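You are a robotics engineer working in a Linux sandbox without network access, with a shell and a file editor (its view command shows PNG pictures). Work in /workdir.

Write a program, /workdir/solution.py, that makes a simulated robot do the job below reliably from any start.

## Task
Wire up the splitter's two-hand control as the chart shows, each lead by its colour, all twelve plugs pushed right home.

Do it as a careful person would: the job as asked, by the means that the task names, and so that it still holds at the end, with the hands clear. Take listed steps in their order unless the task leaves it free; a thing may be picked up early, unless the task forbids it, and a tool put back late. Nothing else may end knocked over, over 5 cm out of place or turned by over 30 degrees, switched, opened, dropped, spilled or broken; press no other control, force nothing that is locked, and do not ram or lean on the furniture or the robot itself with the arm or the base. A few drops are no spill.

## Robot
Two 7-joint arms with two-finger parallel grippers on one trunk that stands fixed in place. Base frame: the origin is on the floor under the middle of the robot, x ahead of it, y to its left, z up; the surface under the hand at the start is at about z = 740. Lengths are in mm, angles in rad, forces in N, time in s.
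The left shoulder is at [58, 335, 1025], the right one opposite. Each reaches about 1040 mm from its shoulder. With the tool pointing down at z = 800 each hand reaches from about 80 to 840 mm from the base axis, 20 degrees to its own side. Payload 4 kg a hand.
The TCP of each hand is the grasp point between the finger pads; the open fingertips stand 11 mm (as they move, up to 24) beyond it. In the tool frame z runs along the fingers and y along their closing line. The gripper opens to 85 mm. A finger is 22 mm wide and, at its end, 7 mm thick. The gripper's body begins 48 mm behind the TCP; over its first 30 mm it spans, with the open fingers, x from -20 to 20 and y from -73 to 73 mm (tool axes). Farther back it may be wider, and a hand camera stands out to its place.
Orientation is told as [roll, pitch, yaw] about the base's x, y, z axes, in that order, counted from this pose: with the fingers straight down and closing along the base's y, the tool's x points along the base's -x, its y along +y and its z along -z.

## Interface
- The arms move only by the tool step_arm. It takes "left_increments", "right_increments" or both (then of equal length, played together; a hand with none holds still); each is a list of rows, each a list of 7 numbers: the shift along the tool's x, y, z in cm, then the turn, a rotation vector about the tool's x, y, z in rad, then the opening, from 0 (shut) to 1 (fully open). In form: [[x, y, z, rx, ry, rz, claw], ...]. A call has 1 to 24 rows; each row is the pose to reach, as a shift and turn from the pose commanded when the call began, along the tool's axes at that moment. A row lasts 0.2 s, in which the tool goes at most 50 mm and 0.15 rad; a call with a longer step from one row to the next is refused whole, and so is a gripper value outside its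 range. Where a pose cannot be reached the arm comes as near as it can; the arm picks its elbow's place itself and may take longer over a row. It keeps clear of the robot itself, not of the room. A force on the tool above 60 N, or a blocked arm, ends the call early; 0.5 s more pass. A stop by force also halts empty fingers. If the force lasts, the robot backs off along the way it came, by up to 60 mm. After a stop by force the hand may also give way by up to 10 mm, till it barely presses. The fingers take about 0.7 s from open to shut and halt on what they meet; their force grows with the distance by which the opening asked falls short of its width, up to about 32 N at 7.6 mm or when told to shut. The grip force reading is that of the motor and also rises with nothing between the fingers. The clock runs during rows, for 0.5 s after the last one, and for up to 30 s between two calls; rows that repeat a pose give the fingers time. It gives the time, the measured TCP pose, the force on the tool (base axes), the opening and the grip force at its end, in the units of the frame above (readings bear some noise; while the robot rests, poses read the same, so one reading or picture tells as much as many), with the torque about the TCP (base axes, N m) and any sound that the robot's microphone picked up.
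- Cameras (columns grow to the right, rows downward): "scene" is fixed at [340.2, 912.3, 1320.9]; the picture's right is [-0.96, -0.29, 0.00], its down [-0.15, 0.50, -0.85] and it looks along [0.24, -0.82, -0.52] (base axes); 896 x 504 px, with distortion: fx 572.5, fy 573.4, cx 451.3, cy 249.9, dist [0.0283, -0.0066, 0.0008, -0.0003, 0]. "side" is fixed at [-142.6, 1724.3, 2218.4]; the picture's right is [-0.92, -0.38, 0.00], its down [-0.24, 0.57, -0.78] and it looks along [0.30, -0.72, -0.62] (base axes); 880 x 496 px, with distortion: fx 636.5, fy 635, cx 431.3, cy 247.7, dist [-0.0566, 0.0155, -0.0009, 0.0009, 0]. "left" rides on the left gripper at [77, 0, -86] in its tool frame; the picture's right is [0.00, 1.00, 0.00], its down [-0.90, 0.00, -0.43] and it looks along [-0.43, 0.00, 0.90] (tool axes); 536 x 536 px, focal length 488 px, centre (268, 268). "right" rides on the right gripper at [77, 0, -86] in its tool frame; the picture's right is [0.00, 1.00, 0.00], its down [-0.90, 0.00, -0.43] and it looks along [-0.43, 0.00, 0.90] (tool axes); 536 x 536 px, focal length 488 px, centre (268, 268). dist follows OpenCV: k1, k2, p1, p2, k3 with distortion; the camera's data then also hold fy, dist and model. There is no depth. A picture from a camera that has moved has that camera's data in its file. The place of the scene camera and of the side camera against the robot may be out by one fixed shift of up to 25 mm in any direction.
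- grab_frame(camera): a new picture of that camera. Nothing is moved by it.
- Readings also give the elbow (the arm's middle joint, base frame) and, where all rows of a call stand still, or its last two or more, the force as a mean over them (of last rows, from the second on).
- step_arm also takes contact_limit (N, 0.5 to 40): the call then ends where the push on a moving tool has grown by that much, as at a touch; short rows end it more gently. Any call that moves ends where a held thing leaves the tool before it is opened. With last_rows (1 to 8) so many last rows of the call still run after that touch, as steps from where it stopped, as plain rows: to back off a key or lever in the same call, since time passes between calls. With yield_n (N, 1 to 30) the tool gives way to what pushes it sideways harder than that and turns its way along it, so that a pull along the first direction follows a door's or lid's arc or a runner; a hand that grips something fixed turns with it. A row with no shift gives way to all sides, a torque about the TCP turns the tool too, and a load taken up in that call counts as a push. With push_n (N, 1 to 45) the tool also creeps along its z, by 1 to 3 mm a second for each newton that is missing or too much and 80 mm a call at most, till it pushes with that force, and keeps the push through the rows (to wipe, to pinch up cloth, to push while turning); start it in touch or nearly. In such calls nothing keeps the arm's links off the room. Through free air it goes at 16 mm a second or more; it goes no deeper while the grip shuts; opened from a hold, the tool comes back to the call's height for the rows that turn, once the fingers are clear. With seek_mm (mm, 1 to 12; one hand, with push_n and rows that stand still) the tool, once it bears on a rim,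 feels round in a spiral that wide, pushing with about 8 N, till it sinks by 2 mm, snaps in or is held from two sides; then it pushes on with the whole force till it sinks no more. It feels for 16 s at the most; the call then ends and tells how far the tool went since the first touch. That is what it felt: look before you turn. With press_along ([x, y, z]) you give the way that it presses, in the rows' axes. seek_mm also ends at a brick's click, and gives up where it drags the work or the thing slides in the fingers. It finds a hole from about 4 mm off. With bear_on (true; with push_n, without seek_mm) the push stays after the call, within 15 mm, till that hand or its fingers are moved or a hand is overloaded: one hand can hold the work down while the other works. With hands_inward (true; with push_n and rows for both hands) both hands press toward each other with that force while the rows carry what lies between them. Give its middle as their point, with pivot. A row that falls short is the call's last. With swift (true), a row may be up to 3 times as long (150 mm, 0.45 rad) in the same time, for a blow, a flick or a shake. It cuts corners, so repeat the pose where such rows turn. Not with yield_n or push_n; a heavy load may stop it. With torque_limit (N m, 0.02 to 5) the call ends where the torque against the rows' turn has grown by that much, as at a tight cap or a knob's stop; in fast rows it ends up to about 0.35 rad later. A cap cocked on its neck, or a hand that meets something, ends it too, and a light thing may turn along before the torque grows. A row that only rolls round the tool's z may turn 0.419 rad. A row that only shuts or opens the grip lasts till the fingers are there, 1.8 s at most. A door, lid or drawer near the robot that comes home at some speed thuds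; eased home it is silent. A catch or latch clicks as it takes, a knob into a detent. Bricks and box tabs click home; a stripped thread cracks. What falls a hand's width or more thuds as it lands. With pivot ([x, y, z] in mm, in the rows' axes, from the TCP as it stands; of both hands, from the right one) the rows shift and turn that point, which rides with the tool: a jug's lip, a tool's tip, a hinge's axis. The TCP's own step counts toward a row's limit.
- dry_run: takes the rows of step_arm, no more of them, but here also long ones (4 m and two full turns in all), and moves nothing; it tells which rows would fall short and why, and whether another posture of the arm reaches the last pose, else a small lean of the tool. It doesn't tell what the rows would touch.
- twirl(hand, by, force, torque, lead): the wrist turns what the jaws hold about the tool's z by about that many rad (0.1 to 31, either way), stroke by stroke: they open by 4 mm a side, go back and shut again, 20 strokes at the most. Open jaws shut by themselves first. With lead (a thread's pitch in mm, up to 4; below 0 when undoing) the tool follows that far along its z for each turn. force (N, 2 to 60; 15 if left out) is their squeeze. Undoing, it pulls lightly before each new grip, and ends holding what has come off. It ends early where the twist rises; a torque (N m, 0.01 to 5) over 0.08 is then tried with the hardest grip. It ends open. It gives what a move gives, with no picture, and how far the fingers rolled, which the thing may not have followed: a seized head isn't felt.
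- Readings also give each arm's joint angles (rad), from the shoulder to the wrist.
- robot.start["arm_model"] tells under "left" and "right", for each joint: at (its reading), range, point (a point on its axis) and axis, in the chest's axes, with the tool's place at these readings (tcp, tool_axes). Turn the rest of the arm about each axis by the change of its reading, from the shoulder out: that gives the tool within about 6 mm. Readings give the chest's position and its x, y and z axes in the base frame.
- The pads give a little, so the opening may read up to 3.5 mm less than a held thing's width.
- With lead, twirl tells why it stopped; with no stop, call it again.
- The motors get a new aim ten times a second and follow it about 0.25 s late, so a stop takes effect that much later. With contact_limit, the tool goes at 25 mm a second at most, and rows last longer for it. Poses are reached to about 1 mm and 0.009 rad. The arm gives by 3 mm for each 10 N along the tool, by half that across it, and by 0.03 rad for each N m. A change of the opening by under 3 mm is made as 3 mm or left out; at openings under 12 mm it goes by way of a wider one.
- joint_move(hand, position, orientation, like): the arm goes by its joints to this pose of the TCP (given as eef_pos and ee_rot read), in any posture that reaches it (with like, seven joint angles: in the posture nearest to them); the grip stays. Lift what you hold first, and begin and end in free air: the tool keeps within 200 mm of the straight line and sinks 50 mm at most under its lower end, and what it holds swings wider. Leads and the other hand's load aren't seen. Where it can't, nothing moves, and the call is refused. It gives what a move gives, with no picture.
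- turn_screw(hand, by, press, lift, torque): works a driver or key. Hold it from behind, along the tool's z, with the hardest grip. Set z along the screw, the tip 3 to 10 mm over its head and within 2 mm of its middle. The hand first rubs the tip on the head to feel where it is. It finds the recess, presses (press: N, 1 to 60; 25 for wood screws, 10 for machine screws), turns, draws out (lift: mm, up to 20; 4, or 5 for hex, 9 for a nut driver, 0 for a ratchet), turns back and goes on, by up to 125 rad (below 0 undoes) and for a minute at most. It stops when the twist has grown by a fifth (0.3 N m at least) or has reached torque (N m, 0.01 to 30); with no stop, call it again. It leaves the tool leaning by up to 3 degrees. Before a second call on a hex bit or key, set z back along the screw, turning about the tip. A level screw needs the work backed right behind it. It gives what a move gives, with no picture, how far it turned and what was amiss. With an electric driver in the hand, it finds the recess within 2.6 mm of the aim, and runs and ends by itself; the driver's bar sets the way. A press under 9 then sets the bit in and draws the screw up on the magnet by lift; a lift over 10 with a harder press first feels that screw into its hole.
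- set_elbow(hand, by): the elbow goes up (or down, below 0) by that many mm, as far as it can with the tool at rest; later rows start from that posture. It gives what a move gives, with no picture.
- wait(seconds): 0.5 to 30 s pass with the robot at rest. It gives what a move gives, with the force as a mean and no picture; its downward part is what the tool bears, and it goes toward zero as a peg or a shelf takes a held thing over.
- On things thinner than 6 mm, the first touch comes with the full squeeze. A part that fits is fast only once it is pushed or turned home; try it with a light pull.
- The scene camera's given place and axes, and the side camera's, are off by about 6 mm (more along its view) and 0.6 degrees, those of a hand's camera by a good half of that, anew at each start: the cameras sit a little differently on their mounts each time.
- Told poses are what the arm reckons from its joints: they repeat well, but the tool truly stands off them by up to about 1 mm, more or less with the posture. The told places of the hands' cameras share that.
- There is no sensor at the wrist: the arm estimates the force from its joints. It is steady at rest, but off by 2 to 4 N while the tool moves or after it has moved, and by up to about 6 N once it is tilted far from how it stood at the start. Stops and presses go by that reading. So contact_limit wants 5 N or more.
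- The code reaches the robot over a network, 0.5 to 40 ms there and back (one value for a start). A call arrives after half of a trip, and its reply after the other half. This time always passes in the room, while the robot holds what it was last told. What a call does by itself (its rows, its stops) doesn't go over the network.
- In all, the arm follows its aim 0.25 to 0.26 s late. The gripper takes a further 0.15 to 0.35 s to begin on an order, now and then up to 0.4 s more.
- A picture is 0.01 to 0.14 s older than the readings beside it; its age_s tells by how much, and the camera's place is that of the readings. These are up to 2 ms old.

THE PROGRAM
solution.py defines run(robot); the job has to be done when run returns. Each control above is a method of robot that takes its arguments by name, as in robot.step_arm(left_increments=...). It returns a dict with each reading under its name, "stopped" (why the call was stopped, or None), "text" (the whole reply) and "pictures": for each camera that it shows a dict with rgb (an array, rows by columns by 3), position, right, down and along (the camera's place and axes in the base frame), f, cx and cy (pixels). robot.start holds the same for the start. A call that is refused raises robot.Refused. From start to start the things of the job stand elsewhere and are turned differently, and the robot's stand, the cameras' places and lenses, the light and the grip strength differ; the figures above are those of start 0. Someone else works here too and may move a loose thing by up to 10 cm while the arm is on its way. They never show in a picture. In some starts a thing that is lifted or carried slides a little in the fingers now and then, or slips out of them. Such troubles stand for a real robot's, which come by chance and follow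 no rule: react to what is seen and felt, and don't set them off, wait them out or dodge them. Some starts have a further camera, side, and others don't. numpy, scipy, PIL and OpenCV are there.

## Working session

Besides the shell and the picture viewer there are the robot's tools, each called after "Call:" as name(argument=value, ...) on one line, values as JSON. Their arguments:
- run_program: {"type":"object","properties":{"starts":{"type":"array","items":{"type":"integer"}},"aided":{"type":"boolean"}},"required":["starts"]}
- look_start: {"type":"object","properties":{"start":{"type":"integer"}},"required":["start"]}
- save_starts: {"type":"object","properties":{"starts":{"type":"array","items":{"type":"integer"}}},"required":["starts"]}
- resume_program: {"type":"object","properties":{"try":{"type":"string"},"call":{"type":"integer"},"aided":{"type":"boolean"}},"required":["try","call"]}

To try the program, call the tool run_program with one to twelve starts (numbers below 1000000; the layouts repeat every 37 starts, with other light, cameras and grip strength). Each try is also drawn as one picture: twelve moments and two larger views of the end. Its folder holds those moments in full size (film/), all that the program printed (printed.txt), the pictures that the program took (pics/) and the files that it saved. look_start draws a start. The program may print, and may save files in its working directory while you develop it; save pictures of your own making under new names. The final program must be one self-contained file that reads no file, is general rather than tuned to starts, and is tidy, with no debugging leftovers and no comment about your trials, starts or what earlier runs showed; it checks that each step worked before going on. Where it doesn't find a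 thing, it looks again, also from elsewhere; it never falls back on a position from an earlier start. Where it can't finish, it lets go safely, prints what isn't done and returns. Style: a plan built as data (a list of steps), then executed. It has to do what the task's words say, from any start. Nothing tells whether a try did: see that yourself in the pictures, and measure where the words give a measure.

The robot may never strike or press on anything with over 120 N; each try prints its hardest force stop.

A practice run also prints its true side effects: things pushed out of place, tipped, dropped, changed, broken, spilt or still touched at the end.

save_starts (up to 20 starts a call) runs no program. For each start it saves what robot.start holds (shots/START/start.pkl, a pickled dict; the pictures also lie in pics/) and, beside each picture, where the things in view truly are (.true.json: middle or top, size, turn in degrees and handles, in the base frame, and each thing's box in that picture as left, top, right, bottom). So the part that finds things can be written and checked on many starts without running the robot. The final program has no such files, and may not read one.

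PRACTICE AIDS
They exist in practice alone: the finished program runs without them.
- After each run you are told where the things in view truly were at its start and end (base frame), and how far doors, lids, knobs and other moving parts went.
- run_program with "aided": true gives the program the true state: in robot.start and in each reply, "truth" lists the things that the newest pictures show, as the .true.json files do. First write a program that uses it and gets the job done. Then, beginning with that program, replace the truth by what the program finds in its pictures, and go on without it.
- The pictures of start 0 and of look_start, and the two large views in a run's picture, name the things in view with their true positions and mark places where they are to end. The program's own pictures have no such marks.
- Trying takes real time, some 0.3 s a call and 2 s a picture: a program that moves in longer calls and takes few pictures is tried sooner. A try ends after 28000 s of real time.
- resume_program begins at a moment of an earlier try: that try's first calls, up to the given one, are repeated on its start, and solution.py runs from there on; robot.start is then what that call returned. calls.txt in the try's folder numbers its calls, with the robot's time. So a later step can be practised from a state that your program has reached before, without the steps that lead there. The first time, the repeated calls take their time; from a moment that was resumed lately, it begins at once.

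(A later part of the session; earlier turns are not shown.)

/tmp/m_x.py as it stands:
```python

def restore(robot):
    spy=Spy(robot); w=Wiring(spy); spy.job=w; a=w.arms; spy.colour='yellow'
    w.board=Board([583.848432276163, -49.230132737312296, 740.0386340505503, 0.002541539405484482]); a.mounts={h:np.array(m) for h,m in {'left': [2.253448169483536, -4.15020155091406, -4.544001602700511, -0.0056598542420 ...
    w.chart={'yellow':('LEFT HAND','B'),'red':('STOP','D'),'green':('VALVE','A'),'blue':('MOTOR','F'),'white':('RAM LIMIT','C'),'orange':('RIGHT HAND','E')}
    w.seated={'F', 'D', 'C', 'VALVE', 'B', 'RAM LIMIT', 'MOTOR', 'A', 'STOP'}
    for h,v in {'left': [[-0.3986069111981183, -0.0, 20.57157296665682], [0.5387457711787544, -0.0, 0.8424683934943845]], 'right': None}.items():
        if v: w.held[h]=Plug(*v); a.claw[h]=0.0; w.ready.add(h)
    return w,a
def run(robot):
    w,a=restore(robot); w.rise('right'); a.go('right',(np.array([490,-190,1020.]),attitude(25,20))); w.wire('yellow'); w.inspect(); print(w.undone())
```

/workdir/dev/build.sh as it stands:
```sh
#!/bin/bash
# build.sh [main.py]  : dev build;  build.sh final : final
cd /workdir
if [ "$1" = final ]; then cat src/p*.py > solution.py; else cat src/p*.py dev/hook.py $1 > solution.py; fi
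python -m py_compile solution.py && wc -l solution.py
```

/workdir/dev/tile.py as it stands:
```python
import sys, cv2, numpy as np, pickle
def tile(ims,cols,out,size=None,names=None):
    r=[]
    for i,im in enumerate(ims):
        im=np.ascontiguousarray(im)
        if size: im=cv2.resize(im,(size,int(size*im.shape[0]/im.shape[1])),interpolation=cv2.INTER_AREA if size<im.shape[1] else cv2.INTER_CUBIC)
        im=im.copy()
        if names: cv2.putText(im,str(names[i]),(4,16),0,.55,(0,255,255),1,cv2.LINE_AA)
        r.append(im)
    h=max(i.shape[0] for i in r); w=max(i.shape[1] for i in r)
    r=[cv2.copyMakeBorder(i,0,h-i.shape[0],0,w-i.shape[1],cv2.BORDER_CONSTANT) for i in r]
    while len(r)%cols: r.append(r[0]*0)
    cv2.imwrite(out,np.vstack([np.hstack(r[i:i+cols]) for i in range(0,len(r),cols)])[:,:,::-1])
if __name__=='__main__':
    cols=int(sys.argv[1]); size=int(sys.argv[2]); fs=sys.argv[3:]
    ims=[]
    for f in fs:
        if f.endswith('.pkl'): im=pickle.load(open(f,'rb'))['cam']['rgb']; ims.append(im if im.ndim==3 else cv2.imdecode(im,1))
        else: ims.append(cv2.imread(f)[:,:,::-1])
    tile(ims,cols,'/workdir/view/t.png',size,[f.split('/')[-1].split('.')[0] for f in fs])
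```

```bash
cd /workdir && sed -n 1,300p src/p6*
```

```text
# ------------------------------------------------------------------ the job

# Joint angles with the elbows out and the last joint in the middle of its range; alike for both arms.
POSTURE = (-0.8, 0.75, -1.71, 1.39, -2.37, -1.79, -0.75)
WATCHING_POSTURE = (-0.6, 1.2, -2.1, 1.6, -2.2, -1.5, 0.3)
# A lead is held up here while it changes hands, and its free plug then hangs about that far below.
HANGER, DROP = np.array([480.0, 0.0, 1340.0]), 365.0
# The rows that a hanging lead needs for one swing; a move evened out over as many leaves it still.
SWING = 6
# A plug is held lengthwise with the fingers at a slant to it (degrees), so that its cable passes the wrist.
LEAN, LEAST_SLANT, MOST_SLANT = 36.0, 28.0, 38.0
# Where the pin taps for its hole, forward and aside of the aim.
TAPS = ((0, 0.2), (1.8, 0.2), (-1.8, 0.2), (0.9, 1.7), (0.9, -1.3), (-0.9, 1.7), (-0.9, -1.3), (3.5, 0.2), (-3.5, 0.2),
        (2.7, 1.7), (2.7, -1.3), (-2.7, 1.7), (-2.7, -1.3))
# No cable that is plugged in arches as high as this.
ABOVE_CABLES = 1020.0
# How far the arm gives under each newton of a press, upward and backward.
GIVE = (0.55, 0.07)


def lengthwise(slant, middle=(0, 0, 20.5)):
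    """A plug held lengthwise, in the tool's axes."""
    return Plug(middle, [np.sin(np.radians(slant)), 0, np.cos(np.radians(slant))])


BY_BODY, BY_NECK = lengthwise(LEAN), lengthwise(LEAN, (20, 0, 37))
# The tries to press a plug home: a fresh grasp or None, the force and the rocking angle.
PRESSES = ((None, 22, 3), (None, 24, 6), (BY_BODY, 26, 3), (None, 30, 6), (BY_NECK, 36, 3), (None, 44, 4.5))


def slant_of(held):
    return np.degrees(np.arctan2(held.axis[0], held.axis[2]))


def pinched(plug, hand_pose):
    """A plug in the tool's axes once the fingers have shut on it."""
    plug = plug.into(*hand_pose)
    return Plug(plug.middle * [1, 0, 1], plug.axis * [1, 0, 1], plug.score)


def holding_pose(held, target, heading):
    """The pose of a hand that puts the plug which it holds in the target's place."""
    axes = attitude(heading, slant_of(held))
    bend = np.cross(axes @ held.axis, target.axis)
    axes = turn(unit(bend + 1e-12) * np.arctan2(np.linalg.norm(bend), axes @ held.axis @ target.axis)) @ axes
    return target.middle - axes @ held.middle, axes


def ways_in(hand, plug):
    """The headings from which to take a hanging plug, best first; its pin should not point at the hand."""
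    def cost(heading):
        away, aside = (np.degrees(plug.axis @ toward(heading + quarter)) for quarter in (0, 90))
        return min(away - 1, 0) ** 2 + (aside / 10) ** 2 + ((heading * SIDE[hand] + 65) / 25) ** 2

    return sorted(SIDE[hand] * np.arange(-110, 11, 10), key=cost)


def on_body(opening):
    return 13 < opening < 15.8


class Wiring:
    """What the robot knows of the bench and of its hands, and the steps that it can take."""

    def __init__(self, robot):
        self.arms = Arms(robot)
        self.board = self.chart = None
        self.held = dict.fromkeys(SIDE)
        self.ready = set()  # the hands whose plugs are held fit for plugging
        self.seated, self.doubtful, self.pressed_again = set(), set(), set()
        self.missed = []  # where the fingers have shut in vain
        self.balked = dict.fromkeys(SOCKETS, 0)  # how often a plug has not gone into each socket
        self.inspected = False

    # -------------------------------------------------------------- looking round

    def look_from(self, place, heading=0.0, lean=0.0, centre=0.0):
        """A view from each hand; the right hand's pose mirrors the left one's."""
        self.arms.travel({hand: [(np.multiply(place, [1, side, 1]) + [0.0, centre, 0], attitude(heading * side, lean))]
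                          for hand, side in SIDE.items()})
        return [self.arms.look(hand) for hand in SIDE]

    def rise(self, hand):
        """Draw an empty hand up out of the cables, gently, and by another way if one of them holds it."""
        start, axes = self.arms.aim[hand]
        ways = (UP, unit(UP - 3 * axes[:, 2]), UP + 0.5 * axes[:, 1], UP - 0.5 * axes[:, 1])
        for limit, way in product((12, 30), ways):
            if not self.arms.feel(hand, (start + way * (ABOVE_CABLES - start[2]) / max(way[2], 0.7), axes), limit):
                return
            self.arms.move({hand: [(start, axes)]}, speed=60)
            self.arms.set_opening(hand, min(self.arms.opening(hand), 18))

    def park(self):
        """Bring the empty hands up over their own sides of the bench, open and in the working posture."""
        for hand, side in SIDE.items():
            if self.held[hand] is None:
                if self.arms.aim[hand][0][2] < 900:
                    self.rise(hand)
                if self.arms.opening(hand) < 15:
                    self.arms.grip(hand, 60)
                self.arms.set_opening(hand, 85)
                self.arms.swing_to(hand, [470, 330 * side, 1100], attitude(0), POSTURE)

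    def survey_board(self):
        """Find the board, and with it how the two cameras truly sit."""
        for x, y in ((470, 160), (420, 130), (540, 200)):
            views = self.look_from([x, y, 1060])
            rough = find_board(views)
            if rough:
                front, centre = rough.origin[:2]
                views += self.look_from([front - 30, 140, 940], -10, 20, centre)
                views += self.look_from([front + 10, 130, 905], -55, 20, centre)
                fitted = fit_board(views, rough)
                if fitted:
                    self.board, self.arms.mounts = fitted
                    return
        raise Trouble("the board was not found")

    def read_wiring(self):
        front, centre = self.board.origin[:2]
        for back, y, heading in ((30, 130, -14), (90, 110, -3), (90, 200, -25)):
            views = self.look_from([front - back, y, 1160], heading, 39, centre)
            readings = [reading for reading in map(read_chart, views) if reading]
            if readings and readings[0] == readings[-1]:
                self.chart = readings[0]
                return
        raise Trouble("the chart could not be read")

    # -------------------------------------------------------------- taking a lead from the bench

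    def grasp_cost(self, grasp):
        return grasp.cost + 0.3 * sum(np.linalg.norm(grasp.point - point) < 15 for point in self.missed)

    def best_grasp(self, views, colour):
        grasps = [grasp for view in views for grasp in lying_grasps(view, colour, self.board)]
        return min(grasps, default=None, key=self.grasp_cost)

    def spot_lead(self, colour):
        """The plug with the best grasp that is seen from high above the bench; a poor one is the last resort."""
        found = []
        for x, y in ((470, 330), (450, 500), (400, 130), (560, 300), (380, 330)):
            grasp = self.best_grasp(self.look_from([x, y, 1100]), colour)
            if grasp and grasp.cost < 0.8:
                return grasp.plug
            found += [grasp] if grasp else []
        if not found:
            raise Trouble("it was not found")
        return min(found, key=self.grasp_cost).plug

    def way_round(self, hand, place, heading, lean=0.0):
        """A path for fingers that point down, which turns the way round that the last joint allows."""
        start, axes = self.arms.aim[hand]
        now, joint = heading_of(-axes[:, 0]), SIDE[hand] * np.degrees(self.arms.joints(hand)[6])
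        heading = now + joint - np.clip((joint + now - heading + 180) % 360 - 180, -170, 170)
        return ((start + place) / 2, attitude((now + heading) / 2, lean / 2)), (place, attitude(heading, lean))

    def pick_up(self, colour):
        """Pinch a lying plug from above; if neither is free, pull the lead clear by its cable instead."""
        self.park()
        plug = self.spot_lead(colour)
        hand = "left" if plug.middle[1] > 0 else "right"
        heading = heading_of(-plug.axis)
        beside = plug.middle + 150 * UP + 55 * toward(heading + 90 * SIDE[hand])
        self.arms.go(hand, *self.way_round(hand, beside, heading))
        first = self.arms.look(hand)
        grasp = self.best_grasp([first], colour)
        if grasp is None:
            self.missed.append(plug.at(29))
            raise Trouble("it is no longer there")
        _, point, plug, opening, by_body = grasp
        self.arms.set_opening(hand, opening)
        self.arms.go(hand, *self.way_round(hand, point + 95 * UP, heading_of(-plug.axis)))
        second, axes = self.arms.look(hand), self.arms.aim[hand][1]
        found, miss = merge_sightings([first, second], [plug, sight_plug([second], colour, plug, shift=1.5, depth=3)])
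        note(f"lying {found.middle.round(1)} {found.axis.round(2)} {found.score:.2f} {miss:.1f} {by_body} {opening}")
        if found.score < GOOD_FIT - 0.05 or miss > 2.5:
            self.missed.append(point)
            raise Trouble("its plug has moved")
        place = point + found.middle - plug.middle
        place[2] = 19 + (place[2] if place[2] > TABLE_Z + 11 else TABLE_Z + PLUG_RADIUS - 1.5 * (not by_body))
        if self.arms.feel(hand, (place, axes), 8) and self.arms.pose(hand)[0][2] > place[2] + 9:
            self.missed.append(point)
            raise Trouble("something is in the way of the fingers")
        if on_body(self.arms.grip(hand, 0)) and by_body:
            self.held[hand] = pinched(found, self.arms.pose(hand))
            return
        self.missed.append(point)
        if not by_body:
            away = np.array([0, 45.0 * SIDE[hand], 0])
            self.arms.go(hand, (place + 90 * UP, axes), (place + away + 15 * UP, axes), speed=120)
        self.arms.grip(hand, opening)

    # -------------------------------------------------------------- changing hands

    def hanger_pose(self, holder):
        heading = -60 * SIDE[holder]
        return HANGER - 30 * toward(heading), attitude(heading, 55)

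    def watching_pose(self, hand, heading, height=115, lean=34):
        return HANGER - (DROP - height) * UP - 125 * toward(heading * SIDE[hand]), attitude(heading * SIDE[hand], lean)

    def hold_up(self, holder):
        """Raise a plug till the whole lead hangs free over the place where it was, and carry it to the middle."""
        place, axes = self.arms.aim[holder]
        if place[2] < 1200:
            top = np.array([np.clip(place[0], 470, 580), place[1], 1290])
            try:
                self.arms.go(holder, (place + 70 * UP, axes), *self.way_round(holder, top, -15 * SIDE[holder], 50),
                             speed=170, ease=SWING)
            except Stopped:
                self.release(holder, 40)
                raise
        self.arms.go(holder, self.hanger_pose(holder), ease=SWING)

    def still_view(self, hand):
        """A view taken once nothing swings in it any more."""
        views = []
        for pause in (5, 2.2, *(3.3, 2.2) * 7):
            self.arms.wait(pause)
            views = [*views[-2:], self.arms.look(hand)]
            if len(views) == 3 and not any(view.differs_from(views[2]) for view in views[:2]):
                break
        return views[-1]

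    def watch_hanging(self, hand, colour):
        """Look at the hanging plug from three sides, and from lower down if it is not made out."""
        self.arms.set_opening(hand, 60)
        for height, lean, (first, *others) in ((115, 34, (-105, -75, -45)), (75, 46, (-112, -87, -62))):
            self.arms.swing_to(hand, *self.watching_pose(hand, first, height, lean), WATCHING_POSTURE)
            views = [self.still_view(hand)]
            for heading in others:
                self.arms.go(hand, self.watching_pose(hand, heading, height, lean))
                views.append(self.arms.look(hand))
            plug = find_hanging(views, colour, HANGER - DROP * UP, 80)
            note(f"hanging {plug.middle.round(1)} {plug.axis.round(2)} {plug.score:.2f}")
            if plug.score > ALOFT_FIT:
                return plug, views
        raise Trouble("no plug is seen hanging from it")

    def take_hanging(self, hand, colour):
        """Take the free plug lengthwise while the other hand holds the lead up."""
        self.hold_up(OTHER[hand])
        plug, views = self.watch_hanging(hand, colour)
        headings = ways_in(hand, plug)
        if headings[0] * SIDE[hand] > -55:
            self.arms.elbow_to(hand, 1240)
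        for heading in headings:
            back = -toward(heading)
            grasp = lengthwise(np.clip(LEAN + np.degrees(plug.axis @ back), LEAST_SLANT, MOST_SLANT))
            place, axes = holding_pose(grasp, plug, heading)
            path = (place + 110 * back + 30 * UP, axes), (place + 50 * back, axes)
            if self.arms.reaches(hand, *path, (place, axes)):
                break
        self.arms.go(hand, *path)
        views.append(self.arms.look(hand))
        plug = sight_plug(views, colour, plug, shift=1, depth=1.5, tilt=0.05, tint=ALOFT_TINT)
        note(f"hanging {plug.middle.round(1)} {plug.axis.round(2)} {plug.score:.2f} h{heading} s{slant_of(grasp):.0f}")
        if plug.score < ALOFT_FIT - 0.1:
            raise Trouble("its hanging plug is not where it seemed to be")
        self.arms.go(hand, holding_pose(grasp, plug, heading), speed=70)
        if not on_body(self.arms.grip(hand, 0)):
            self.arms.grip(hand, 60)
            self.arms.go(hand, self.arms.shifted(hand, 80 * back))
            raise Trouble("the fingers missed its hanging plug")
        self.held[hand] = pinched(plug, self.arms.pose(hand))
        self.ready.add(hand)

    def let_hang(self, hand):
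        """Change places, so that the other hand holds the lead up, and let this hand's plug hang from it."""
        holder, side = OTHER[hand], SIDE[hand]
        level = HANGER - 190 * UP
        self.arms.travel({hand: [(level + [0, 140 * side, 0], attitude(-90 * side, 60))],
                          holder: [(level - [10, 130 * side, 0], attitude(55 * side, 40))]})
        self.arms.elbow_to(hand, 1190)
        axes = attitude(-90 * side, min(slant_of(self.held[hand]), 86))
        self.arms.travel({hand: [(HANGER - (DROP + 5) * UP - axes @ self.held[hand].middle, axes)],
                          holder: [self.hanger_pose(holder)]})
        self.release(hand, 60)
        self.arms.go(hand, self.arms.shifted(hand, [0, 90 * side, 0]), self.watching_pose(hand, -90))

    def release(self, hand, opening):
        self.arms.grip(hand, opening)
        self.held[hand] = None
        self.ready.discard(hand)

    # -------------------------------------------------------------- plugging

    def heading(self, hand):
        """The way that a hand faces at a socket."""
        return self.board.heading - 25 * SIDE[hand]

    def over(self, hand, mouth, height, held=None):
        """The pose that puts the held plug's tip that high over a socket's mouth."""
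        return holding_pose(held or self.held[hand], Plug(mouth + (MIDDLE + height) * UP, -UP), self.heading(hand))

    def depth(self, hand, mouth):
        return (mouth - self.held[hand].out_of(*self.arms.pose(hand)).at(0))[2]

    def stand_by(self, hand, mouth):
```

```bash
cd /workdir && sed -n 300,600p src/p6*; cat dev/hook.py dev/m_one.py dev/m_drop.py dev/mkx.py
```

```text
    def stand_by(self, hand, mouth):
        """A path that keeps this hand's plug, if it has one, clear of a socket but within the cable's reach."""
        place = np.array([self.board.origin[0] - 10, mouth[1] + 220 * SIDE[hand], 0])
        path = [(place + z * UP, attitude(-40 * SIDE[hand], LEAN)) for z in (1010, 950)]
        return {hand: path} if self.held[hand] else {}

    def part_hands(self):
        """If one hand is high above the other, bring it down and both toward their own sides."""
        heights = {hand: self.arms.aim[hand][0][2] for hand in SIDE}
        if all(self.held.values()) and max(heights.values()) > 1200:
            self.arms.travel({hand: [self.arms.shifted(hand, [0, 90 * side, min(0, 1180 - heights[hand])])]
                              for hand, side in SIDE.items()})

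    def look_at_held(self, hand):
        """Correct the place of the plug in the fingers; returns the view."""
        view = self.arms.look(hand)
        self.held[hand] = sight_held(view, self.arms.pose(hand), self.held[hand])
        return view

    def press(self, hand, poses):
        stopped = self.arms.play({hand: poses})
        if stopped:
            raise Trouble(stopped)

    def tap(self, hand, mouth, forward, aside):
        """How far below the mouth the pin's tip gets under a light press beside the aim."""
        place, axes = self.over(hand, mouth, 0)
        spot = place + forward * toward(self.heading(hand)) + aside * toward(self.heading(hand) + 90)
        lifted = np.r_[self.arms.aim[hand][0][:2], place[2] + 3.5]
        self.press(hand, [(lifted, axes), *((spot + z * UP, axes) for z in (3.5, 1, -3, -6.5, -9))])
        note(f"tap {forward} {aside} {self.depth(hand, mouth):.1f}")
        return self.depth(hand, mouth)

    def find_hole(self, hand, mouth):
        """Feel how high the socket's rim is, then tap round the aim till the pin sinks below it."""
        rim, held = self.tap(hand, mouth, 0, 5.5), self.held[hand]
        # The camera misjudges along its slanting line of sight, so a rim that is lower also lies farther ahead.
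        ahead = np.clip(rim - 1.2, -1.5, 2.7) * np.cross(held.axis, [0, 1, 0])
        self.held[hand] = Plug(held.at(MIDDLE + np.clip(rim, -1, 5)) - ahead, held.axis)
        return rim > -7 and any(self.tap(hand, mouth, *offset) > 2.7 for offset in TAPS)

    def rock(self, hand, mouth, force, angle):
        """Press the plug down (or pull it) and rock it about its pin, which frees one that is wedged; then ease off."""
        start, axes = self.arms.aim[hand]
        home, pin = np.r_[start[:2], self.over(hand, mouth, -PIN)[0][2]], mouth - 4 * UP
        give = -force * (GIVE[0] * UP + GIVE[1] * toward(self.heading(hand)))
        angles = np.interp(np.arange(0, 4 * angle + 0.1, 1.5), angle * np.array([0, 1, 3, 4]), [0, -angle, angle, 0])
        turns = [turn(np.radians(a) * toward(self.heading(hand) + 90)) for a in angles]
        self.press(hand, [(start + (home + give - start) * k / 3, axes) for k in (1, 2, 3)]
                   + [(pin + by @ (home - pin) + give, by @ axes) for by in turns])
        note(f"rock {force} {angle} {self.depth(hand, mouth):.1f} {self.arms.state.get('heard')}")
        self.press(hand, [(np.r_[start[:2], self.arms.pose(hand)[0][2] - 1.5], axes)])

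    def press_home(self, hand, mouth, presses):
        """Press harder, and with a fresh grasp, till the plug is heard to snap in."""
        snaps = self.arms.heard("snap")
        for grasp, force, angle in presses:
            if grasp:
                self.look_at_held(hand)
                depth = self.depth(hand, mouth)
                if not 6 < depth < PIN + 1:
                    return False
                self.arms.grip(hand, 22)
                self.held[hand] = grasp
                self.arms.go(hand, self.over(hand, mouth, -depth), speed=40)
                self.arms.grip(hand, 0)
            self.rock(hand, mouth, force, angle)
            if self.arms.heard("snap") > snaps:
                self.rock(hand, mouth, 20, 3)
                return True
        return False

    def sweep(self, hand, mouth, reach):
        """Come down before or behind a socket and wipe across it, to push aside a cable that lies in the way."""
        offset = reach * toward(self.board.heading)
        self.arms.go(hand, *(self.over(hand, mouth + side * offset, z) for side, z in ((1, 35), (1, 2.5), (-1, 2.5))),
                     speed=40)

    def plug_in(self, hand, socket, colour):
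        """Push this hand's plug home, while the other hand keeps its plug within the cable's reach."""
        mouth, balked = self.board.socket(socket), self.balked[socket]
        self.part_hands()
        self.arms.travel({hand: [self.over(hand, mouth, z) for z in (160, 35)], **self.stand_by(OTHER[hand], mouth)})
        seen = find_mouth(self.look_at_held(hand), mouth, 3)
        note(f"mouth {socket} {None if seen is None else (seen - mouth).round(1)}")
        mouth = mouth if seen is None else seen
        if balked:
            self.sweep(hand, mouth, 16 * (-1) ** balked)
        self.arms.go(hand, self.over(hand, mouth, 4), speed=60)
        self.ready.discard(hand)
        if not (self.find_hole(hand, mouth) and self.press_home(hand, mouth, PRESSES[:2 + 2 * balked])):
            self.balked[socket] += 1
            self.arms.go(hand, self.over(hand, mouth, 45), speed=40)
            self.arms.go(hand, self.over(hand, mouth, 160))
            raise Trouble(f"its plug did not go into {socket}")
        self.seated.add(socket)
        self.pressed_again.discard(socket)
        self.let_go(hand, socket, colour, mouth)

    def let_go(self, hand, socket, colour, mouth):
        """Leave a plug in its socket and see how it stands."""
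        self.release(hand, 28)
        place, axes = self.arms.aim[hand]
        self.arms.go(hand, (place - 60 * axes[:, 2], axes), speed=100)
        self.check(socket, colour, [self.arms.look(hand)], mouth)
        self.rise(hand)
        self.arms.go(hand, (np.array([490, place[1] + 200 * SIDE[hand], ABOVE_CABLES]), attitude(-25 * SIDE[hand], 20)))

    def check(self, socket, colour, views, mouth):
        """Doubt a socket whose plug is seen to stand too high, or whose bare hole is seen; True if the plug is seen."""
        fit, height = max(sight_standing(view, colour, mouth) for view in views)
        note("standing", socket, np.round([fit, height], 2))
        too_high = 2.2 if self.arms.heard("pop") and socket not in self.pressed_again else 3.3
        if height > too_high if fit > GOOD_FIT else any(find_mouth(view, mouth, 2) is not None for view in views):
            self.doubtful.add(socket)
        else:
            self.doubtful.discard(socket)
        return fit > GOOD_FIT

    def take_seated(self, hand, socket):
        """Take hold of the plug in a socket."""
        self.park()
        mouth = self.board.socket(socket)
        place, axes = self.over(hand, mouth, -PIN, BY_BODY)
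        self.arms.set_opening(hand, 28)
        self.arms.travel({hand: [(place - 45 * axes[:, 2] + z * UP, axes) for z in (140, 0)],
                          **self.stand_by(OTHER[hand], mouth)})
        self.arms.feel(hand, (place, axes), 12)
        self.doubtful.discard(socket)
        if self.arms.grip(hand, 0) < 13:
            self.seated.discard(socket)
            self.release(hand, 28)
            raise Trouble(f"its plug is no longer in {socket}")
        self.held[hand] = BY_BODY

    def press_again(self, hand, socket, colour):
        self.pressed_again.add(socket)
        self.take_seated(hand, socket)
        self.rock(hand, self.board.socket(socket), 26, 4.5)
        self.let_go(hand, socket, colour, self.board.socket(socket))

    def unplug(self, hand, socket):
        """Work a plug out of its socket, so that its lead can be held up again."""
        self.take_seated(hand, socket)
        mouth, pops = self.board.socket(socket), self.arms.heard("pop")
        for force in (18, 26, 34, 42):
            self.rock(hand, mouth, -force, 3)
            loose = self.arms.heard("pop") > pops or self.depth(hand, mouth) < 5
            if loose and not self.arms.feel(hand, self.over(hand, mouth, 45), 20):
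                self.seated.discard(socket)
                self.ready.add(hand)
                self.arms.go(hand, self.over(hand, mouth, 120), speed=120)
                return
        self.release(hand, 28)
        self.doubtful.add(socket)
        raise Trouble(f"its plug does not come out of {socket}")

    # -------------------------------------------------------------- one lead after another

    def sockets(self, colour):
        """The socket that each hand sees to; the device's plug comes in from outside, so the slack falls outward."""
        device, port = self.chart[colour]
        hand = "left" if SOCKETS[device][1] > 0 else "right"
        return {hand: device, OTHER[hand]: port}

    def feel_grips(self):
        """Note which hands have lost their plugs, or no longer hold them by the body."""
        for hand in SIDE:
            if not on_body(self.arms.opening(hand)):
                self.ready.discard(hand)
            if self.arms.opening(hand) < 2:
                self.held[hand] = None

    def next_step(self, colour):
        """What this lead needs now, as a step; None once both of its plugs are home."""
        sockets = self.sockets(colour)
        to_do = sorted((hand for hand in SIDE if sockets[hand] not in self.seated), key=lambda h: sockets[h] in DEVICES)
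        holding = [hand for hand in SIDE if self.held[hand]]
        for hand in SIDE:
            if sockets[hand] in self.seated & self.doubtful - self.pressed_again:
                return self.press_again, hand, sockets[hand], colour
        if not to_do:
            return None
        if set(to_do) <= self.ready:
            return self.plug_in, to_do[0], sockets[to_do[0]], colour
        if len(to_do) == 1:
            return self.unplug, OTHER[to_do[0]], sockets[OTHER[to_do[0]]]
        if len(holding) == 2:
            return self.let_hang, next(hand for hand in holding if hand not in self.ready)
        if holding:
            return self.take_hanging, OTHER[holding[0]], colour
        return self.pick_up, colour

    def recover(self):
        """After a trouble, clear the empty hands away and straighten an arm that has wound itself up."""
        self.arms.wait(1.0)
        self.feel_grips()
        self.park()
        for hand in SIDE:
            if self.held[hand] and self.arms.joints(hand)[1] < 0.2:
                self.arms.swing_to(hand, *self.arms.aim[hand], POSTURE)

    def put_down(self, colour):
        """Lay the lead on the bench, beside the board or, if one of its plugs is in, in front of it."""
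        if all(self.held.values()):
            self.let_hang("left")
            self.park()
        for hand in (hand for hand in SIDE if self.held[hand]):
            side, (front, centre) = SIDE[hand], self.board.origin[:2]
            if self.seated & set(self.chart[colour]):
                y = self.board.socket(self.sockets(colour)[hand])[1]
                path = [(front - 125, y, 950), (front - 125, y, 785)]
            else:
                self.hold_up(hand)
                path = [(x, centre + 350 * side, z) for x, z in ((660, 1250), (660, 1120), (450, 785))]
            self.arms.go(hand, *((np.array(place), attitude(-20 * side, 25)) for place in path), speed=150, ease=SWING)
            self.release(hand, 40)
        self.park()

    def attempt(self, action, *arguments):
        """Take one step; a trouble is told, and False is returned."""
        try:
            action(*arguments)
            return True
        except Trouble as trouble:
            print(f"{action.__name__}: {trouble}.")
            return False

    def wire(self, colour):
        """Take the next step that this lead needs, again and again, till both of its plugs are home."""
        in_a_row = 0
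        for _ in range(16):
            self.feel_grips()
            step = self.next_step(colour)
            if step is None:
                return
            self.inspected = False
            if self.attempt(*((self.put_down, colour) if in_a_row == 3 else step)):
                in_a_row = 0
            else:
                in_a_row = in_a_row % 3 + 1
                self.attempt(self.recover)
        self.attempt(self.put_down, colour)
        self.clear_hands()

    def inspect(self):
        """Look over all the sockets, for a plug that has been pulled loose or that is in after all."""
        if self.inspected:
            return
        self.park()
        front, centre = self.board.origin[:2]
        views = [view for back, y, heading in ((60, 140, -10), (75, 95, 0), (0, 130, -30))
                 for view in self.look_from([front - back, y, 965], heading, 35, centre)]
        for colour, sockets in self.chart.items():
            for socket in sockets:
                if self.check(socket, colour, views, self.board.socket(socket)) and socket not in self.seated:
                    self.seated.add(socket)
                    self.doubtful.add(socket)
        self.inspected = True
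        self.park()

    def clear_hands(self):
        """Let go of whatever is still held and take the hands away."""
        for hand in SIDE:
            if self.held[hand]:
                self.release(hand, 40)
        self.park()

    def undone(self):
        return [socket for socket in SOCKETS if socket not in self.seated - self.doubtful]


# ------------------------------------------------------------------ the plan

# The middle ports come first, so that the later plugs go in from outside.
ORDER = ("white", "red", "green", "blue", "yellow", "orange")
PREPARE = [(Wiring.park,), (Wiring.survey_board,), (Wiring.read_wiring,)]
ROUND = [*((Wiring.wire, colour) for colour in ORDER), (Wiring.inspect,)]
# The later rounds find work only where the inspection has found a fault.
PLAN = [*PREPARE, *ROUND * 3, (Wiring.clear_hands,)]


def run(robot):
    job = Wiring(robot)
    robot.job = job  # dev
    for action, *arguments in PLAN:
        robot.colour = "".join(arguments)  # dev
        if not job.attempt(action, job, *arguments) and job.chart is None:
            break
    if job.undone():
        print("Not done: no plug is known to be home in", ", ".join(job.undone()))


# ---- dev hook
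import pickle, time, os, builtins, traceback
LOG=open('log.txt','a',buffering=1); T0=time.time()
def note(*a): LOG.write('>> '+' '.join(map(str,a))+'\n')
def print(*a): note('PRINT',*a); builtins.print(*a)
class Spy:
    def __init__(s,robot):
        s.r=robot; s.start=robot.start; s.Refused=robot.Refused; s.n=0; s.tag=''; s.last=dict(robot.start); s.truth=None; s.job=None; s.colour=''
    def __getattr__(s,name):
        f=getattr(s.r,name)
        def g(**k):
            st=[x.name for x in traceback.extract_stack()[:-1]]; tag='/'.join([x for x in st[st.index('run')+1:] if x not in('run','look','call','play','move','travel','go','<listcomp>','<dictcomp>','<genexpr>','wire','g','wrap','attempt')][-2:])
            try: o=f(**k)
            except Exception as e:
                s.n+=1; LOG.write(f'#{s.n} {tag} REFUSED {e}\n'); raise
            s.n+=1
            if name=='grab_frame':
                c=k['camera']; s.truth=o.get('truth'); p=dict(o['pictures'][c]); j=s.job
                if 'still_view' in tag and getattr(s,'prev',('',''))[0]==tag and os.path.exists(s.prev[1]): os.remove(s.prev[1])
                s.prev=(tag,f'p{s.n:04d}_{c}.pkl'); p['rgb']=cv2.imencode('.png',np.asarray(p['rgb']))[1]
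                pickle.dump({'cam':p,'hand':c,'st':{a:b for a,b in s.last.items() if a not in('pictures','truth','text','arm_model')},'truth':s.truth,'tag':tag,'colour':s.colour,'mount':j and j.arms.mounts.get(c),'board':j and j.board and j.board.pose,'held':j and {h:v and (v.middle,v.axis) for h,v in j.held.items()},'seated':j and set(j.seated)},open(s.prev[1],'wb'))
                tr=' '.join(f"{[round(x) for x in t['centre']]}t{t['tilt']}".replace(' ','') for t in s.truth or [] if t['name']==s.colour+' plug')
                ih=''
                for h in SIDE:
                    if j and j.held.get(h) and tr:
                        e=j.held[h].out_of(*j.arms.pose(h)); t=min((t for t in s.truth if t['name']==s.colour+' plug'),key=lambda t:np.linalg.norm(t['centre']-e.middle))
                        ih+=f" {h[0]}err{np.round(j.arms.pose(h)[1].T@(t['centre']-e.middle),1).tolist()}t{t['tilt']-np.degrees(np.arccos(abs(e.axis[2]))):+.0f}".replace(', ',',')
                LOG.write(f'#{s.n} pic {c} {tag} {tr}{ih}\n')
            elif name!='dry_run':
                s.last.update(o); hs=[h for h in SIDE if h+'_increments' in k or k.get('hand')==h]
                LOG.write(f"#{s.n} {tag} t={o['time']:.0f}/{time.time()-T0:.0f} "+' | '.join(f"{h[0]} {np.round(o[h+'_eef_pos']).astype(int).tolist()} F{np.round(o[h+'_wrist_force']).astype(int).tolist()} op{o[h+'_opening']} j{np.round(o[h+'_joint angles'],1).tolist()} e{o[h+'_elbow'][2]:.0f}".replace(', ',',') for h in hs)+' '+(o['stopped'] or '')[:110]+' '+str(o.get('heard') or '')+'\n')
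                if 'push_n' in k: LOG.write('   '+str([b for a,b in o.items() if 'first touch' in a])+'\n')
            return o
        return g

_run=run
def run(robot):
    _run(Spy(robot))

_run=run; _W=Wiring
DROPS={('white','hold_up',1),('red','look_at_held',1),('green','hold_up',2),('blue','look_at_held',2),('orange','hold_up',1)}
class Wiring(_W):
    count={}
    def due(s,what):
        k=(s.arms.robot.colour,what); s.count[k]=s.count.get(k,0)+1; return (*k,s.count[k]) in DROPS
    def drop(s,hand):
        note('BAD injected drop',hand); s.arms.grip(hand,30); s.arms.wait(1); s.arms.grip(hand,0); raise Trouble('dropped')
    def hold_up(s,holder):
        _W.hold_up(s,holder)
        if s.due('hold_up'): s.drop(holder)
    def look_at_held(s,hand):
        v=_W.look_at_held(s,hand)
        if s.due('look_at_held'):
            if s.held[OTHER[hand]]:
                o=OTHER[hand]; note('BAD injected drop',o); s.arms.grip(o,30); s.arms.wait(1); s.arms.grip(o,0)
            else: s.drop(hand)
        return v
def run(robot):
    _run(Spy(robot))
# mkx.py RUN PIC BODY : dev build that restores the job's state from a saved picture and runs BODY
import sys,pickle,glob,numpy as np,subprocess
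run,n,body=sys.argv[1:4]; fs=sorted(glob.glob(f'runs/{run}/p*.pkl')); d=pickle.load(open([f for f in fs if int(f.split('/p')[-1][:4])<=int(n)][-1],'rb'))
M={}
for f in fs[10:]:
    e=pickle.load(open(f,'rb')); M[e['hand']]=list(map(float,e['mount']))
    if len(M)==2: break
H={h:v and [list(map(float,x)) for x in v] for h,v in d['held'].items()}
open('/tmp/m_x.py','w').write(f'''
def restore(robot):
    spy=Spy(robot); w=Wiring(spy); spy.job=w; a=w.arms; spy.colour={d['colour']!r}
    w.board=Board({list(map(float,d['board']))}); a.mounts={{h:np.array(m) for h,m in {M}.items()}}
    w.chart={{'yellow':('LEFT HAND','B'),'red':('STOP','D'),'green':('VALVE','A'),'blue':('MOTOR','F'),'white':('RAM LIMIT','C'),'orange':('RIGHT HAND','E')}}
    w.seated={d['seated'] or set()}
    for h,v in {H}.items():
        if v: w.held[h]=Plug(*v); a.claw[h]=0.0; w.ready.add(h)
    return w,a
'''+open(body).read())
subprocess.run(['dev/build.sh','/tmp/m_x.py'])
```

```bash
cd /workdir && cat dev/t31.py; cat dev/sum.py; cat dev/sh.sh dev/ctx.sh; cat dev/lib.py; python dev/t31.py 2>&1 | tail -30
```

```text
import re,glob,sys,numpy as np
R=[]
for d in sorted(sum((glob.glob('runs/'+p) for p in sys.argv[1:]),[])):
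    L=open(d+'/log.txt').read().split('\n')
    for i,l in enumerate(L):
        m=re.match(r'>> hanging \[(.*?)\] \[(.*?)\] \S+ h(\S+) s(\d+)',l)
        if m and 'take_hanging' in L[i+1]:
            k=L[i+1].split(); hand=k[3]; sd=1 if hand=='l' else -1
            j=np.array(eval(re.search(r'j(\[.*?\])',L[i+1]).group(1))); p=np.array(m.group(1).split(),float); ax=np.array(m.group(2).split(),float)
            nxt=' '.join(L[i+2:i+7]); R.append((float(m.group(3))*sd,hand,p,ax,j,'short' in nxt or 'blocked' in nxt,'missed' in nxt,d[5:],k[0]))
for h in range(-110,11,10):
    S=[r for r in R if r[0]==h]
    if S: J=np.array([r[4] for r in S]); print(h,len(S),'j1',J[:,0].min(),np.median(J[:,0]),J[:,0].max(),'j2',J[:,1].min(),'j7',J[:,6].min(),J[:,6].max(),'short',sum(r[5] for r in S),'miss',sum(r[6] for r in S))
for r in R:
    if r[5] or r[6]: print(r[0],r[1],r[2],r[3],r[4],'short' if r[5] else 'miss',r[7],r[8])
t=np.array([np.degrees(np.arccos(-r[3][2])) for r in R]); print(np.percentile(t,[50,75,90,97,100]).round())
import sys,re,glob
for d in sys.argv[1:]:
    L=open(d+'/log.txt').read().split('\n'); o=[];st=[];out=[];last='';first=False
    for l in L:
        m=re.match(r'#(\d+)',l)
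        if m: n=m.group(1)
        m=re.search(r' t=(\d+)/(\d+)',l)
        if m: last=m.group(0)
        if l.startswith('>> mouth'): o.append(dict(s=l.split()[2][:3]+('?' if 'None' in l else ''),t=[],r=[],h='',n=n))
        if l.startswith('>> tap'): o[-1]['t'].append(float(l.split()[-1]))
        if l.startswith('>> rock') and o: o[-1]['r'].append(l.split()[4]+('s' if 'snap' in l else ''))
        if l.startswith('>> standing'):
            f,h=map(float,re.findall(r'-?\d+\.\d*',l)[-2:]); x=f'{h:.1f}'+('' if f>1.65 else '~')
            if o and not o[-1]['h']: o[-1]['h']=x
            else: st.append((l.split()[2][:3],h,f))
        if re.search(r'PRINT|BAD|REFUSED|thud|pop|click|False \d',l): out.append(f'  #{n} '+(l[:170] if l[0]=='>' else l.split()[1]+' '+l[-60:]))
    print(d,last,' '.join(f"{x['s']}:{len(x['t'])-1}t{len(x['r'])-1 if len(x['r'])!=2 else ''}/{x['r'][-1].rstrip('s') if x['r'] else '-'}/{x['h']}"+('#'+x['n'] if len(x['r'])!=2 or len(x['t'])>5 else '') for x in o))
    g=[h for s,h,f in st if f>1.65]; print('  inspect',len(g),'of',len(st),min(g,default=0),max(g,default=0),[(s,h) for s,h,f in st if f>1.65 and h>1.6]); 
    if out: print('\n'.join(out[:14]))
#!/bin/bash
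awk -v a=$2 -v b=$3 '/^#/{n=substr($1,2)+0} n>=a&&n<=b' /workdir/runs/$1/log.txt | grep -v still_view/wait | sed 's/ j\[[^]]*\]//g' | cut -c1-${4:-190}
#!/bin/bash
# ctx.sh RUN PATTERN NTH BEFORE AFTER
n=$(grep -n "$2" runs/$1/log.txt | sed -n ${3}p | cut -d: -f1); sed -n "$((n>$4?n-$4:1)),$((n+$5))p" runs/$1/log.txt | grep -v 'still_view\|^>> tap\|^>> held\|^>> mouth' | sed 's/ F\[[^]]*\]//g; s/ t=[0-9/]*//; s/; the commanded.*//' | cut -c1-${6:-210}
import sys,time,glob,pickle,json; sys.path.insert(0,'/workdir/dev')
exec(''.join(open(f).read() for f in sorted(glob.glob('/workdir/src/p[1-4]*.py'))))
from tile import tile
def PK(f):
    d=pickle.load(open(f,'rb'))
    if np.ndim(d['cam']['rgb'])<3: d['cam']['rgb']=cv2.imdecode(d['cam']['rgb'],1)
    return d
def LV(f,mount=None):
    d=PK(f); m=d.get('mount') if mount is None else mount
    v=View(d.get('hand','left'),d['cam'],np.zeros(6) if m is None else m); v.d=d; v.name=f.split('/')[-1][:-4]; return v
def u8(v): return (np.clip(v.rgb,0,1)*255).astype(np.uint8)
def draw(v,plugs,crop=None,k=3,col=(0,255,255)):
    im=u8(v); u=v.project(plugs[0].middle) if plugs else np.array([268,268])
    if crop is None: k=1; o=np.zeros(2)
    else:
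        crop=int(crop*v.f/np.linalg.norm(plugs[0].middle-v.position)); o=np.round(u-crop); im=cv2.getRectSubPix(im,(2*crop+1,2*crop+1),(float(o[0]+crop),float(o[1]+crop))); k=k/(2*crop+1)
        im=cv2.resize(im,None,fx=k,fy=k,interpolation=cv2.INTER_CUBIC)
    for p in plugs:
        for q in plug_pixels(v,p.middle[None],p.axis[None],OUTLINE.mean(0))[0]:
            q=(q-o+.5)*k-.5; cv2.circle(im,(int(q[0]*8),int(q[1]*8)),7,col,-1,cv2.LINE_AA,3)
    return im
def tl(p): return round(float(np.degrees(np.arccos(-p.axis[2]))),1)
Traceback (most recent call last):
  File "/workdir/dev/t31.py", line 16, in <module>
    t=np.array([np.degrees(np.arccos(-r[3][2])) for r in R]); print(np.percentile(t,[50,75,90,97,100]).round())
                                                                    ~~~~~~~~~~~~~^^^^^^^^^^^^^^^^^^^^^
IndexError: index -1 is out of bounds for axis 0 with size 0
```

```bash
cd /workdir && python dev/t31.py '02[2-9]*' '03*' 2>&1 | tail -40; cat dev/sim.py | head -60
```

```text
-110 39 j1 -0.4 -0.3 0.2 j2 1.2 j7 -0.1 1.1 short 0 miss 0
-100 62 j1 -0.5 -0.3 -0.2 j2 1.4 j7 0.0 0.7 short 1 miss 0
-90 12 j1 -0.5 -0.3 -0.3 j2 1.3 j7 0.3 0.3 short 0 miss 0
-80 17 j1 -0.6 -0.4 -0.4 j2 1.3 j7 -0.1 0.2 short 0 miss 1
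-70 116 j1 -0.8 -0.5 -0.4 j2 1.1 j7 -0.9 -0.1 short 0 miss 1
-60 16 j1 -0.6 -0.4 0.5 j2 0.5 j7 -1.3 0.2 short 0 miss 1
-50 8 j1 -0.3 -0.3 0.0 j2 0.9 j7 -1.2 -0.8 short 0 miss 0
-40 7 j1 -0.3 0.0 0.3 j2 0.7 j7 -1.8 -1.1 short 0 miss 0
-30 26 j1 -0.2 0.3 0.3 j2 0.6 j7 -2.0 -1.2 short 0 miss 0
-20 31 j1 0.0 0.5 0.8 j2 0.7 j7 -2.6 -1.4 short 1 miss 0
-10 16 j1 -0.1 0.6499999999999999 1.0 j2 0.7 j7 -2.9 -1.4 short 3 miss 0
0 5 j1 0.2 0.5 1.0 j2 0.8 j7 -2.0 -0.4 short 1 miss 0
10 20 j1 0.3 0.6499999999999999 1.5 j2 0.8 j7 -2.5 -1.0 short 3 miss 0
-80.0 l [522.9  24.5 921.4] [-0.05 -0.51 -0.86] [-0.6  1.6 -1.8  1.8 -1.9 -0.9  0.2] miss 022_start6 #72
-20.0 r [435.    5.6 982.4] [ 0.73  0.04 -0.68] [ 0.8  0.7 -0.8  2.4 -1.2 -1.7 -2.6] short 023_start14 #532
-100.0 l [ 452.5   12.7 1000.1] [ 0.84 -0.16 -0.52] [-0.3  1.5 -2.1  2.5 -0.9 -1.6 -0. ] short 024_start23 #249
10.0 l [489.3  12.2 987.1] [-0.19  0.42 -0.89] [ 0.6  0.8 -0.9  1.3 -2.  -1.8 -1.5] short 024_start25 #72
-10.0 l [449.2  12.6 997.9] [ 0.8  -0.11 -0.59] [ 0.9  0.8 -0.6  2.4 -1.2 -1.8 -2.9] short 032_start13 #350
-70.0 l [507.  -15.4 991.8] [ 0.49 -0.78 -0.39] [-0.7  2.  -1.6  2.3 -0.1 -0.5 -0.9] miss 032_start17 #160
10.0 l [499.4 -25.4 987.5] [-0.27  0.66 -0.7 ] [ 0.9  1.  -0.4  0.8 -2.1 -1.9 -1. ] short 032_start31 #671
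-10.0 l [447.4  11.6 997.7] [ 0.8  -0.11 -0.59] [ 0.9  0.7 -0.6  2.4 -1.2 -1.7 -2.9] short 032_start35 #345
-60.0 r [509.6  21.  986.5] [-0.51 -0.61 -0.6 ] [ 0.5  1.1 -0.7  0.4 -2.6 -2.1  0.2] miss 032_start35 #1053
-0.0 r [509.2  20.8 985.8] [-0.52 -0.63 -0.58] [ 1.   1.1  0.6  0.4 -3.1 -2.1 -0.4] short 032_start35 #1105
10.0 r [506.4  -7.2 980.3] [-0.13 -0.51 -0.85] [ 0.7  0.9 -0.8  1.2 -1.9 -1.8 -1.5] short 032_start36 #128
-10.0 r [433.8   3.8 982.6] [ 0.57  0.26 -0.78] [ 0.5  0.7 -1.1  2.4 -1.2 -1.5 -2.7] short 032_start36 #690
[27. 30. 38. 55. 95.]
import numpy as np
from kin import *
from base1 import att,rpy,unit,ang
LO=np.array(M['left']['range'])[:,0]; HI=np.array(M['left']['range'])[:,1]
def jac(h,q):
    p,R,P,A=fk(h,q); return p,R,np.vstack([np.cross(A,p-P).T/300,A.T])
def step(h,q,pt,Rt,it=6,W=np.ones(7)):
    q=np.array(q,float)
    for _ in range(it):
        p,R,J=jac(h,q); e=np.r_[(pt-p)/300,Rot.from_matrix(Rt@R.T).as_rotvec()]
        if np.abs(e).max()<2e-4: break
        w=W.copy()
        for k in range(3):
            dq=w*(J.T@np.linalg.solve((J*w)@J.T+1e-4*np.eye(6),e))
            bad=((q+dq>HI)|(q+dq<LO))&(w>0)
            if not bad.any(): break
            w[bad]=0
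        dq*=min(1,.3/np.abs(dq).max()); q=np.clip(q+dq,LO,HI)
    p,R,_=jac(h,q); return q,np.linalg.norm(pt-p)+300*ang(R,Rt)
def follow(h,q,path):
    tr=[np.array(q,float)]; worst=0
    for pt,Rt in path:
        pt=np.asarray(pt,float); p,R,_,_=fk(h,tr[-1]); rv=Rot.from_matrix(R.T@Rt).as_rotvec(); n=int(max(np.linalg.norm(pt-p)/20,np.linalg.norm(rv)/.06))+1
        for k in range(1,n+1):
            q,e=step(h,tr[-1],p+(pt-p)*k/n,R@Rot.from_rotvec(rv*k/n).as_matrix()); tr.append(q); worst=max(worst,e)
    return np.array(tr),worst
def iksw(h,q,pt,Rt,sw):
    q=np.array(q,float); pt=np.asarray(pt,float)
    for _ in range(60):
        p,R,J=jac(h,q); s0=swivel(h,q); g=np.array([(swivel(h,q+1e-4*np.eye(7)[i])-s0)/1e-4 for i in range(7)])/57.3
        e=np.r_[(pt-p)/300,Rot.from_matrix(Rt@R.T).as_rotvec(),(sw-s0)/57.3]; J=np.vstack([J,g])
        dq=J.T@np.linalg.solve(J@J.T+1e-4*np.eye(7),e); dq*=min(1,.25/np.abs(dq).max()); q+=dq
        if np.abs(e).max()<1e-4: break
    return q,np.abs(e).max()
if __name__=='__main__':
    X=np.array([450,0.])
    def holder(s): R=att(-50*s,50); return np.r_[X,1280]-unit(R[:,2]*[1,1,0])*45,R
    q=D['right_joint angles']; R=att(1)
    for path in ([([481,-246,800],R)],[([520,-246,900],R),([500,-200,1150],att(20,30)),holder(-1)],[([440,-120,1100],att(50,50)),([450,-25,940],att(60,55))]):
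        tr,w=follow('right',q,path); q=tr[-1]; print(q.round(2),w)
    q=D['left_joint angles']
    for path in ([([400,200,1000],att(-40,25))],[([385,112,930],att(-60,25))],[([487,32,908],att(-60,25))],[([440,110,1080],att(-55,40)),holder(1)],[([470,130,1100],att(-40,30)),([500,170,1000],att(-25,25))]):
        tr,w=follow('left',q,path); q=tr[-1]; print(q.round(2),w)
```

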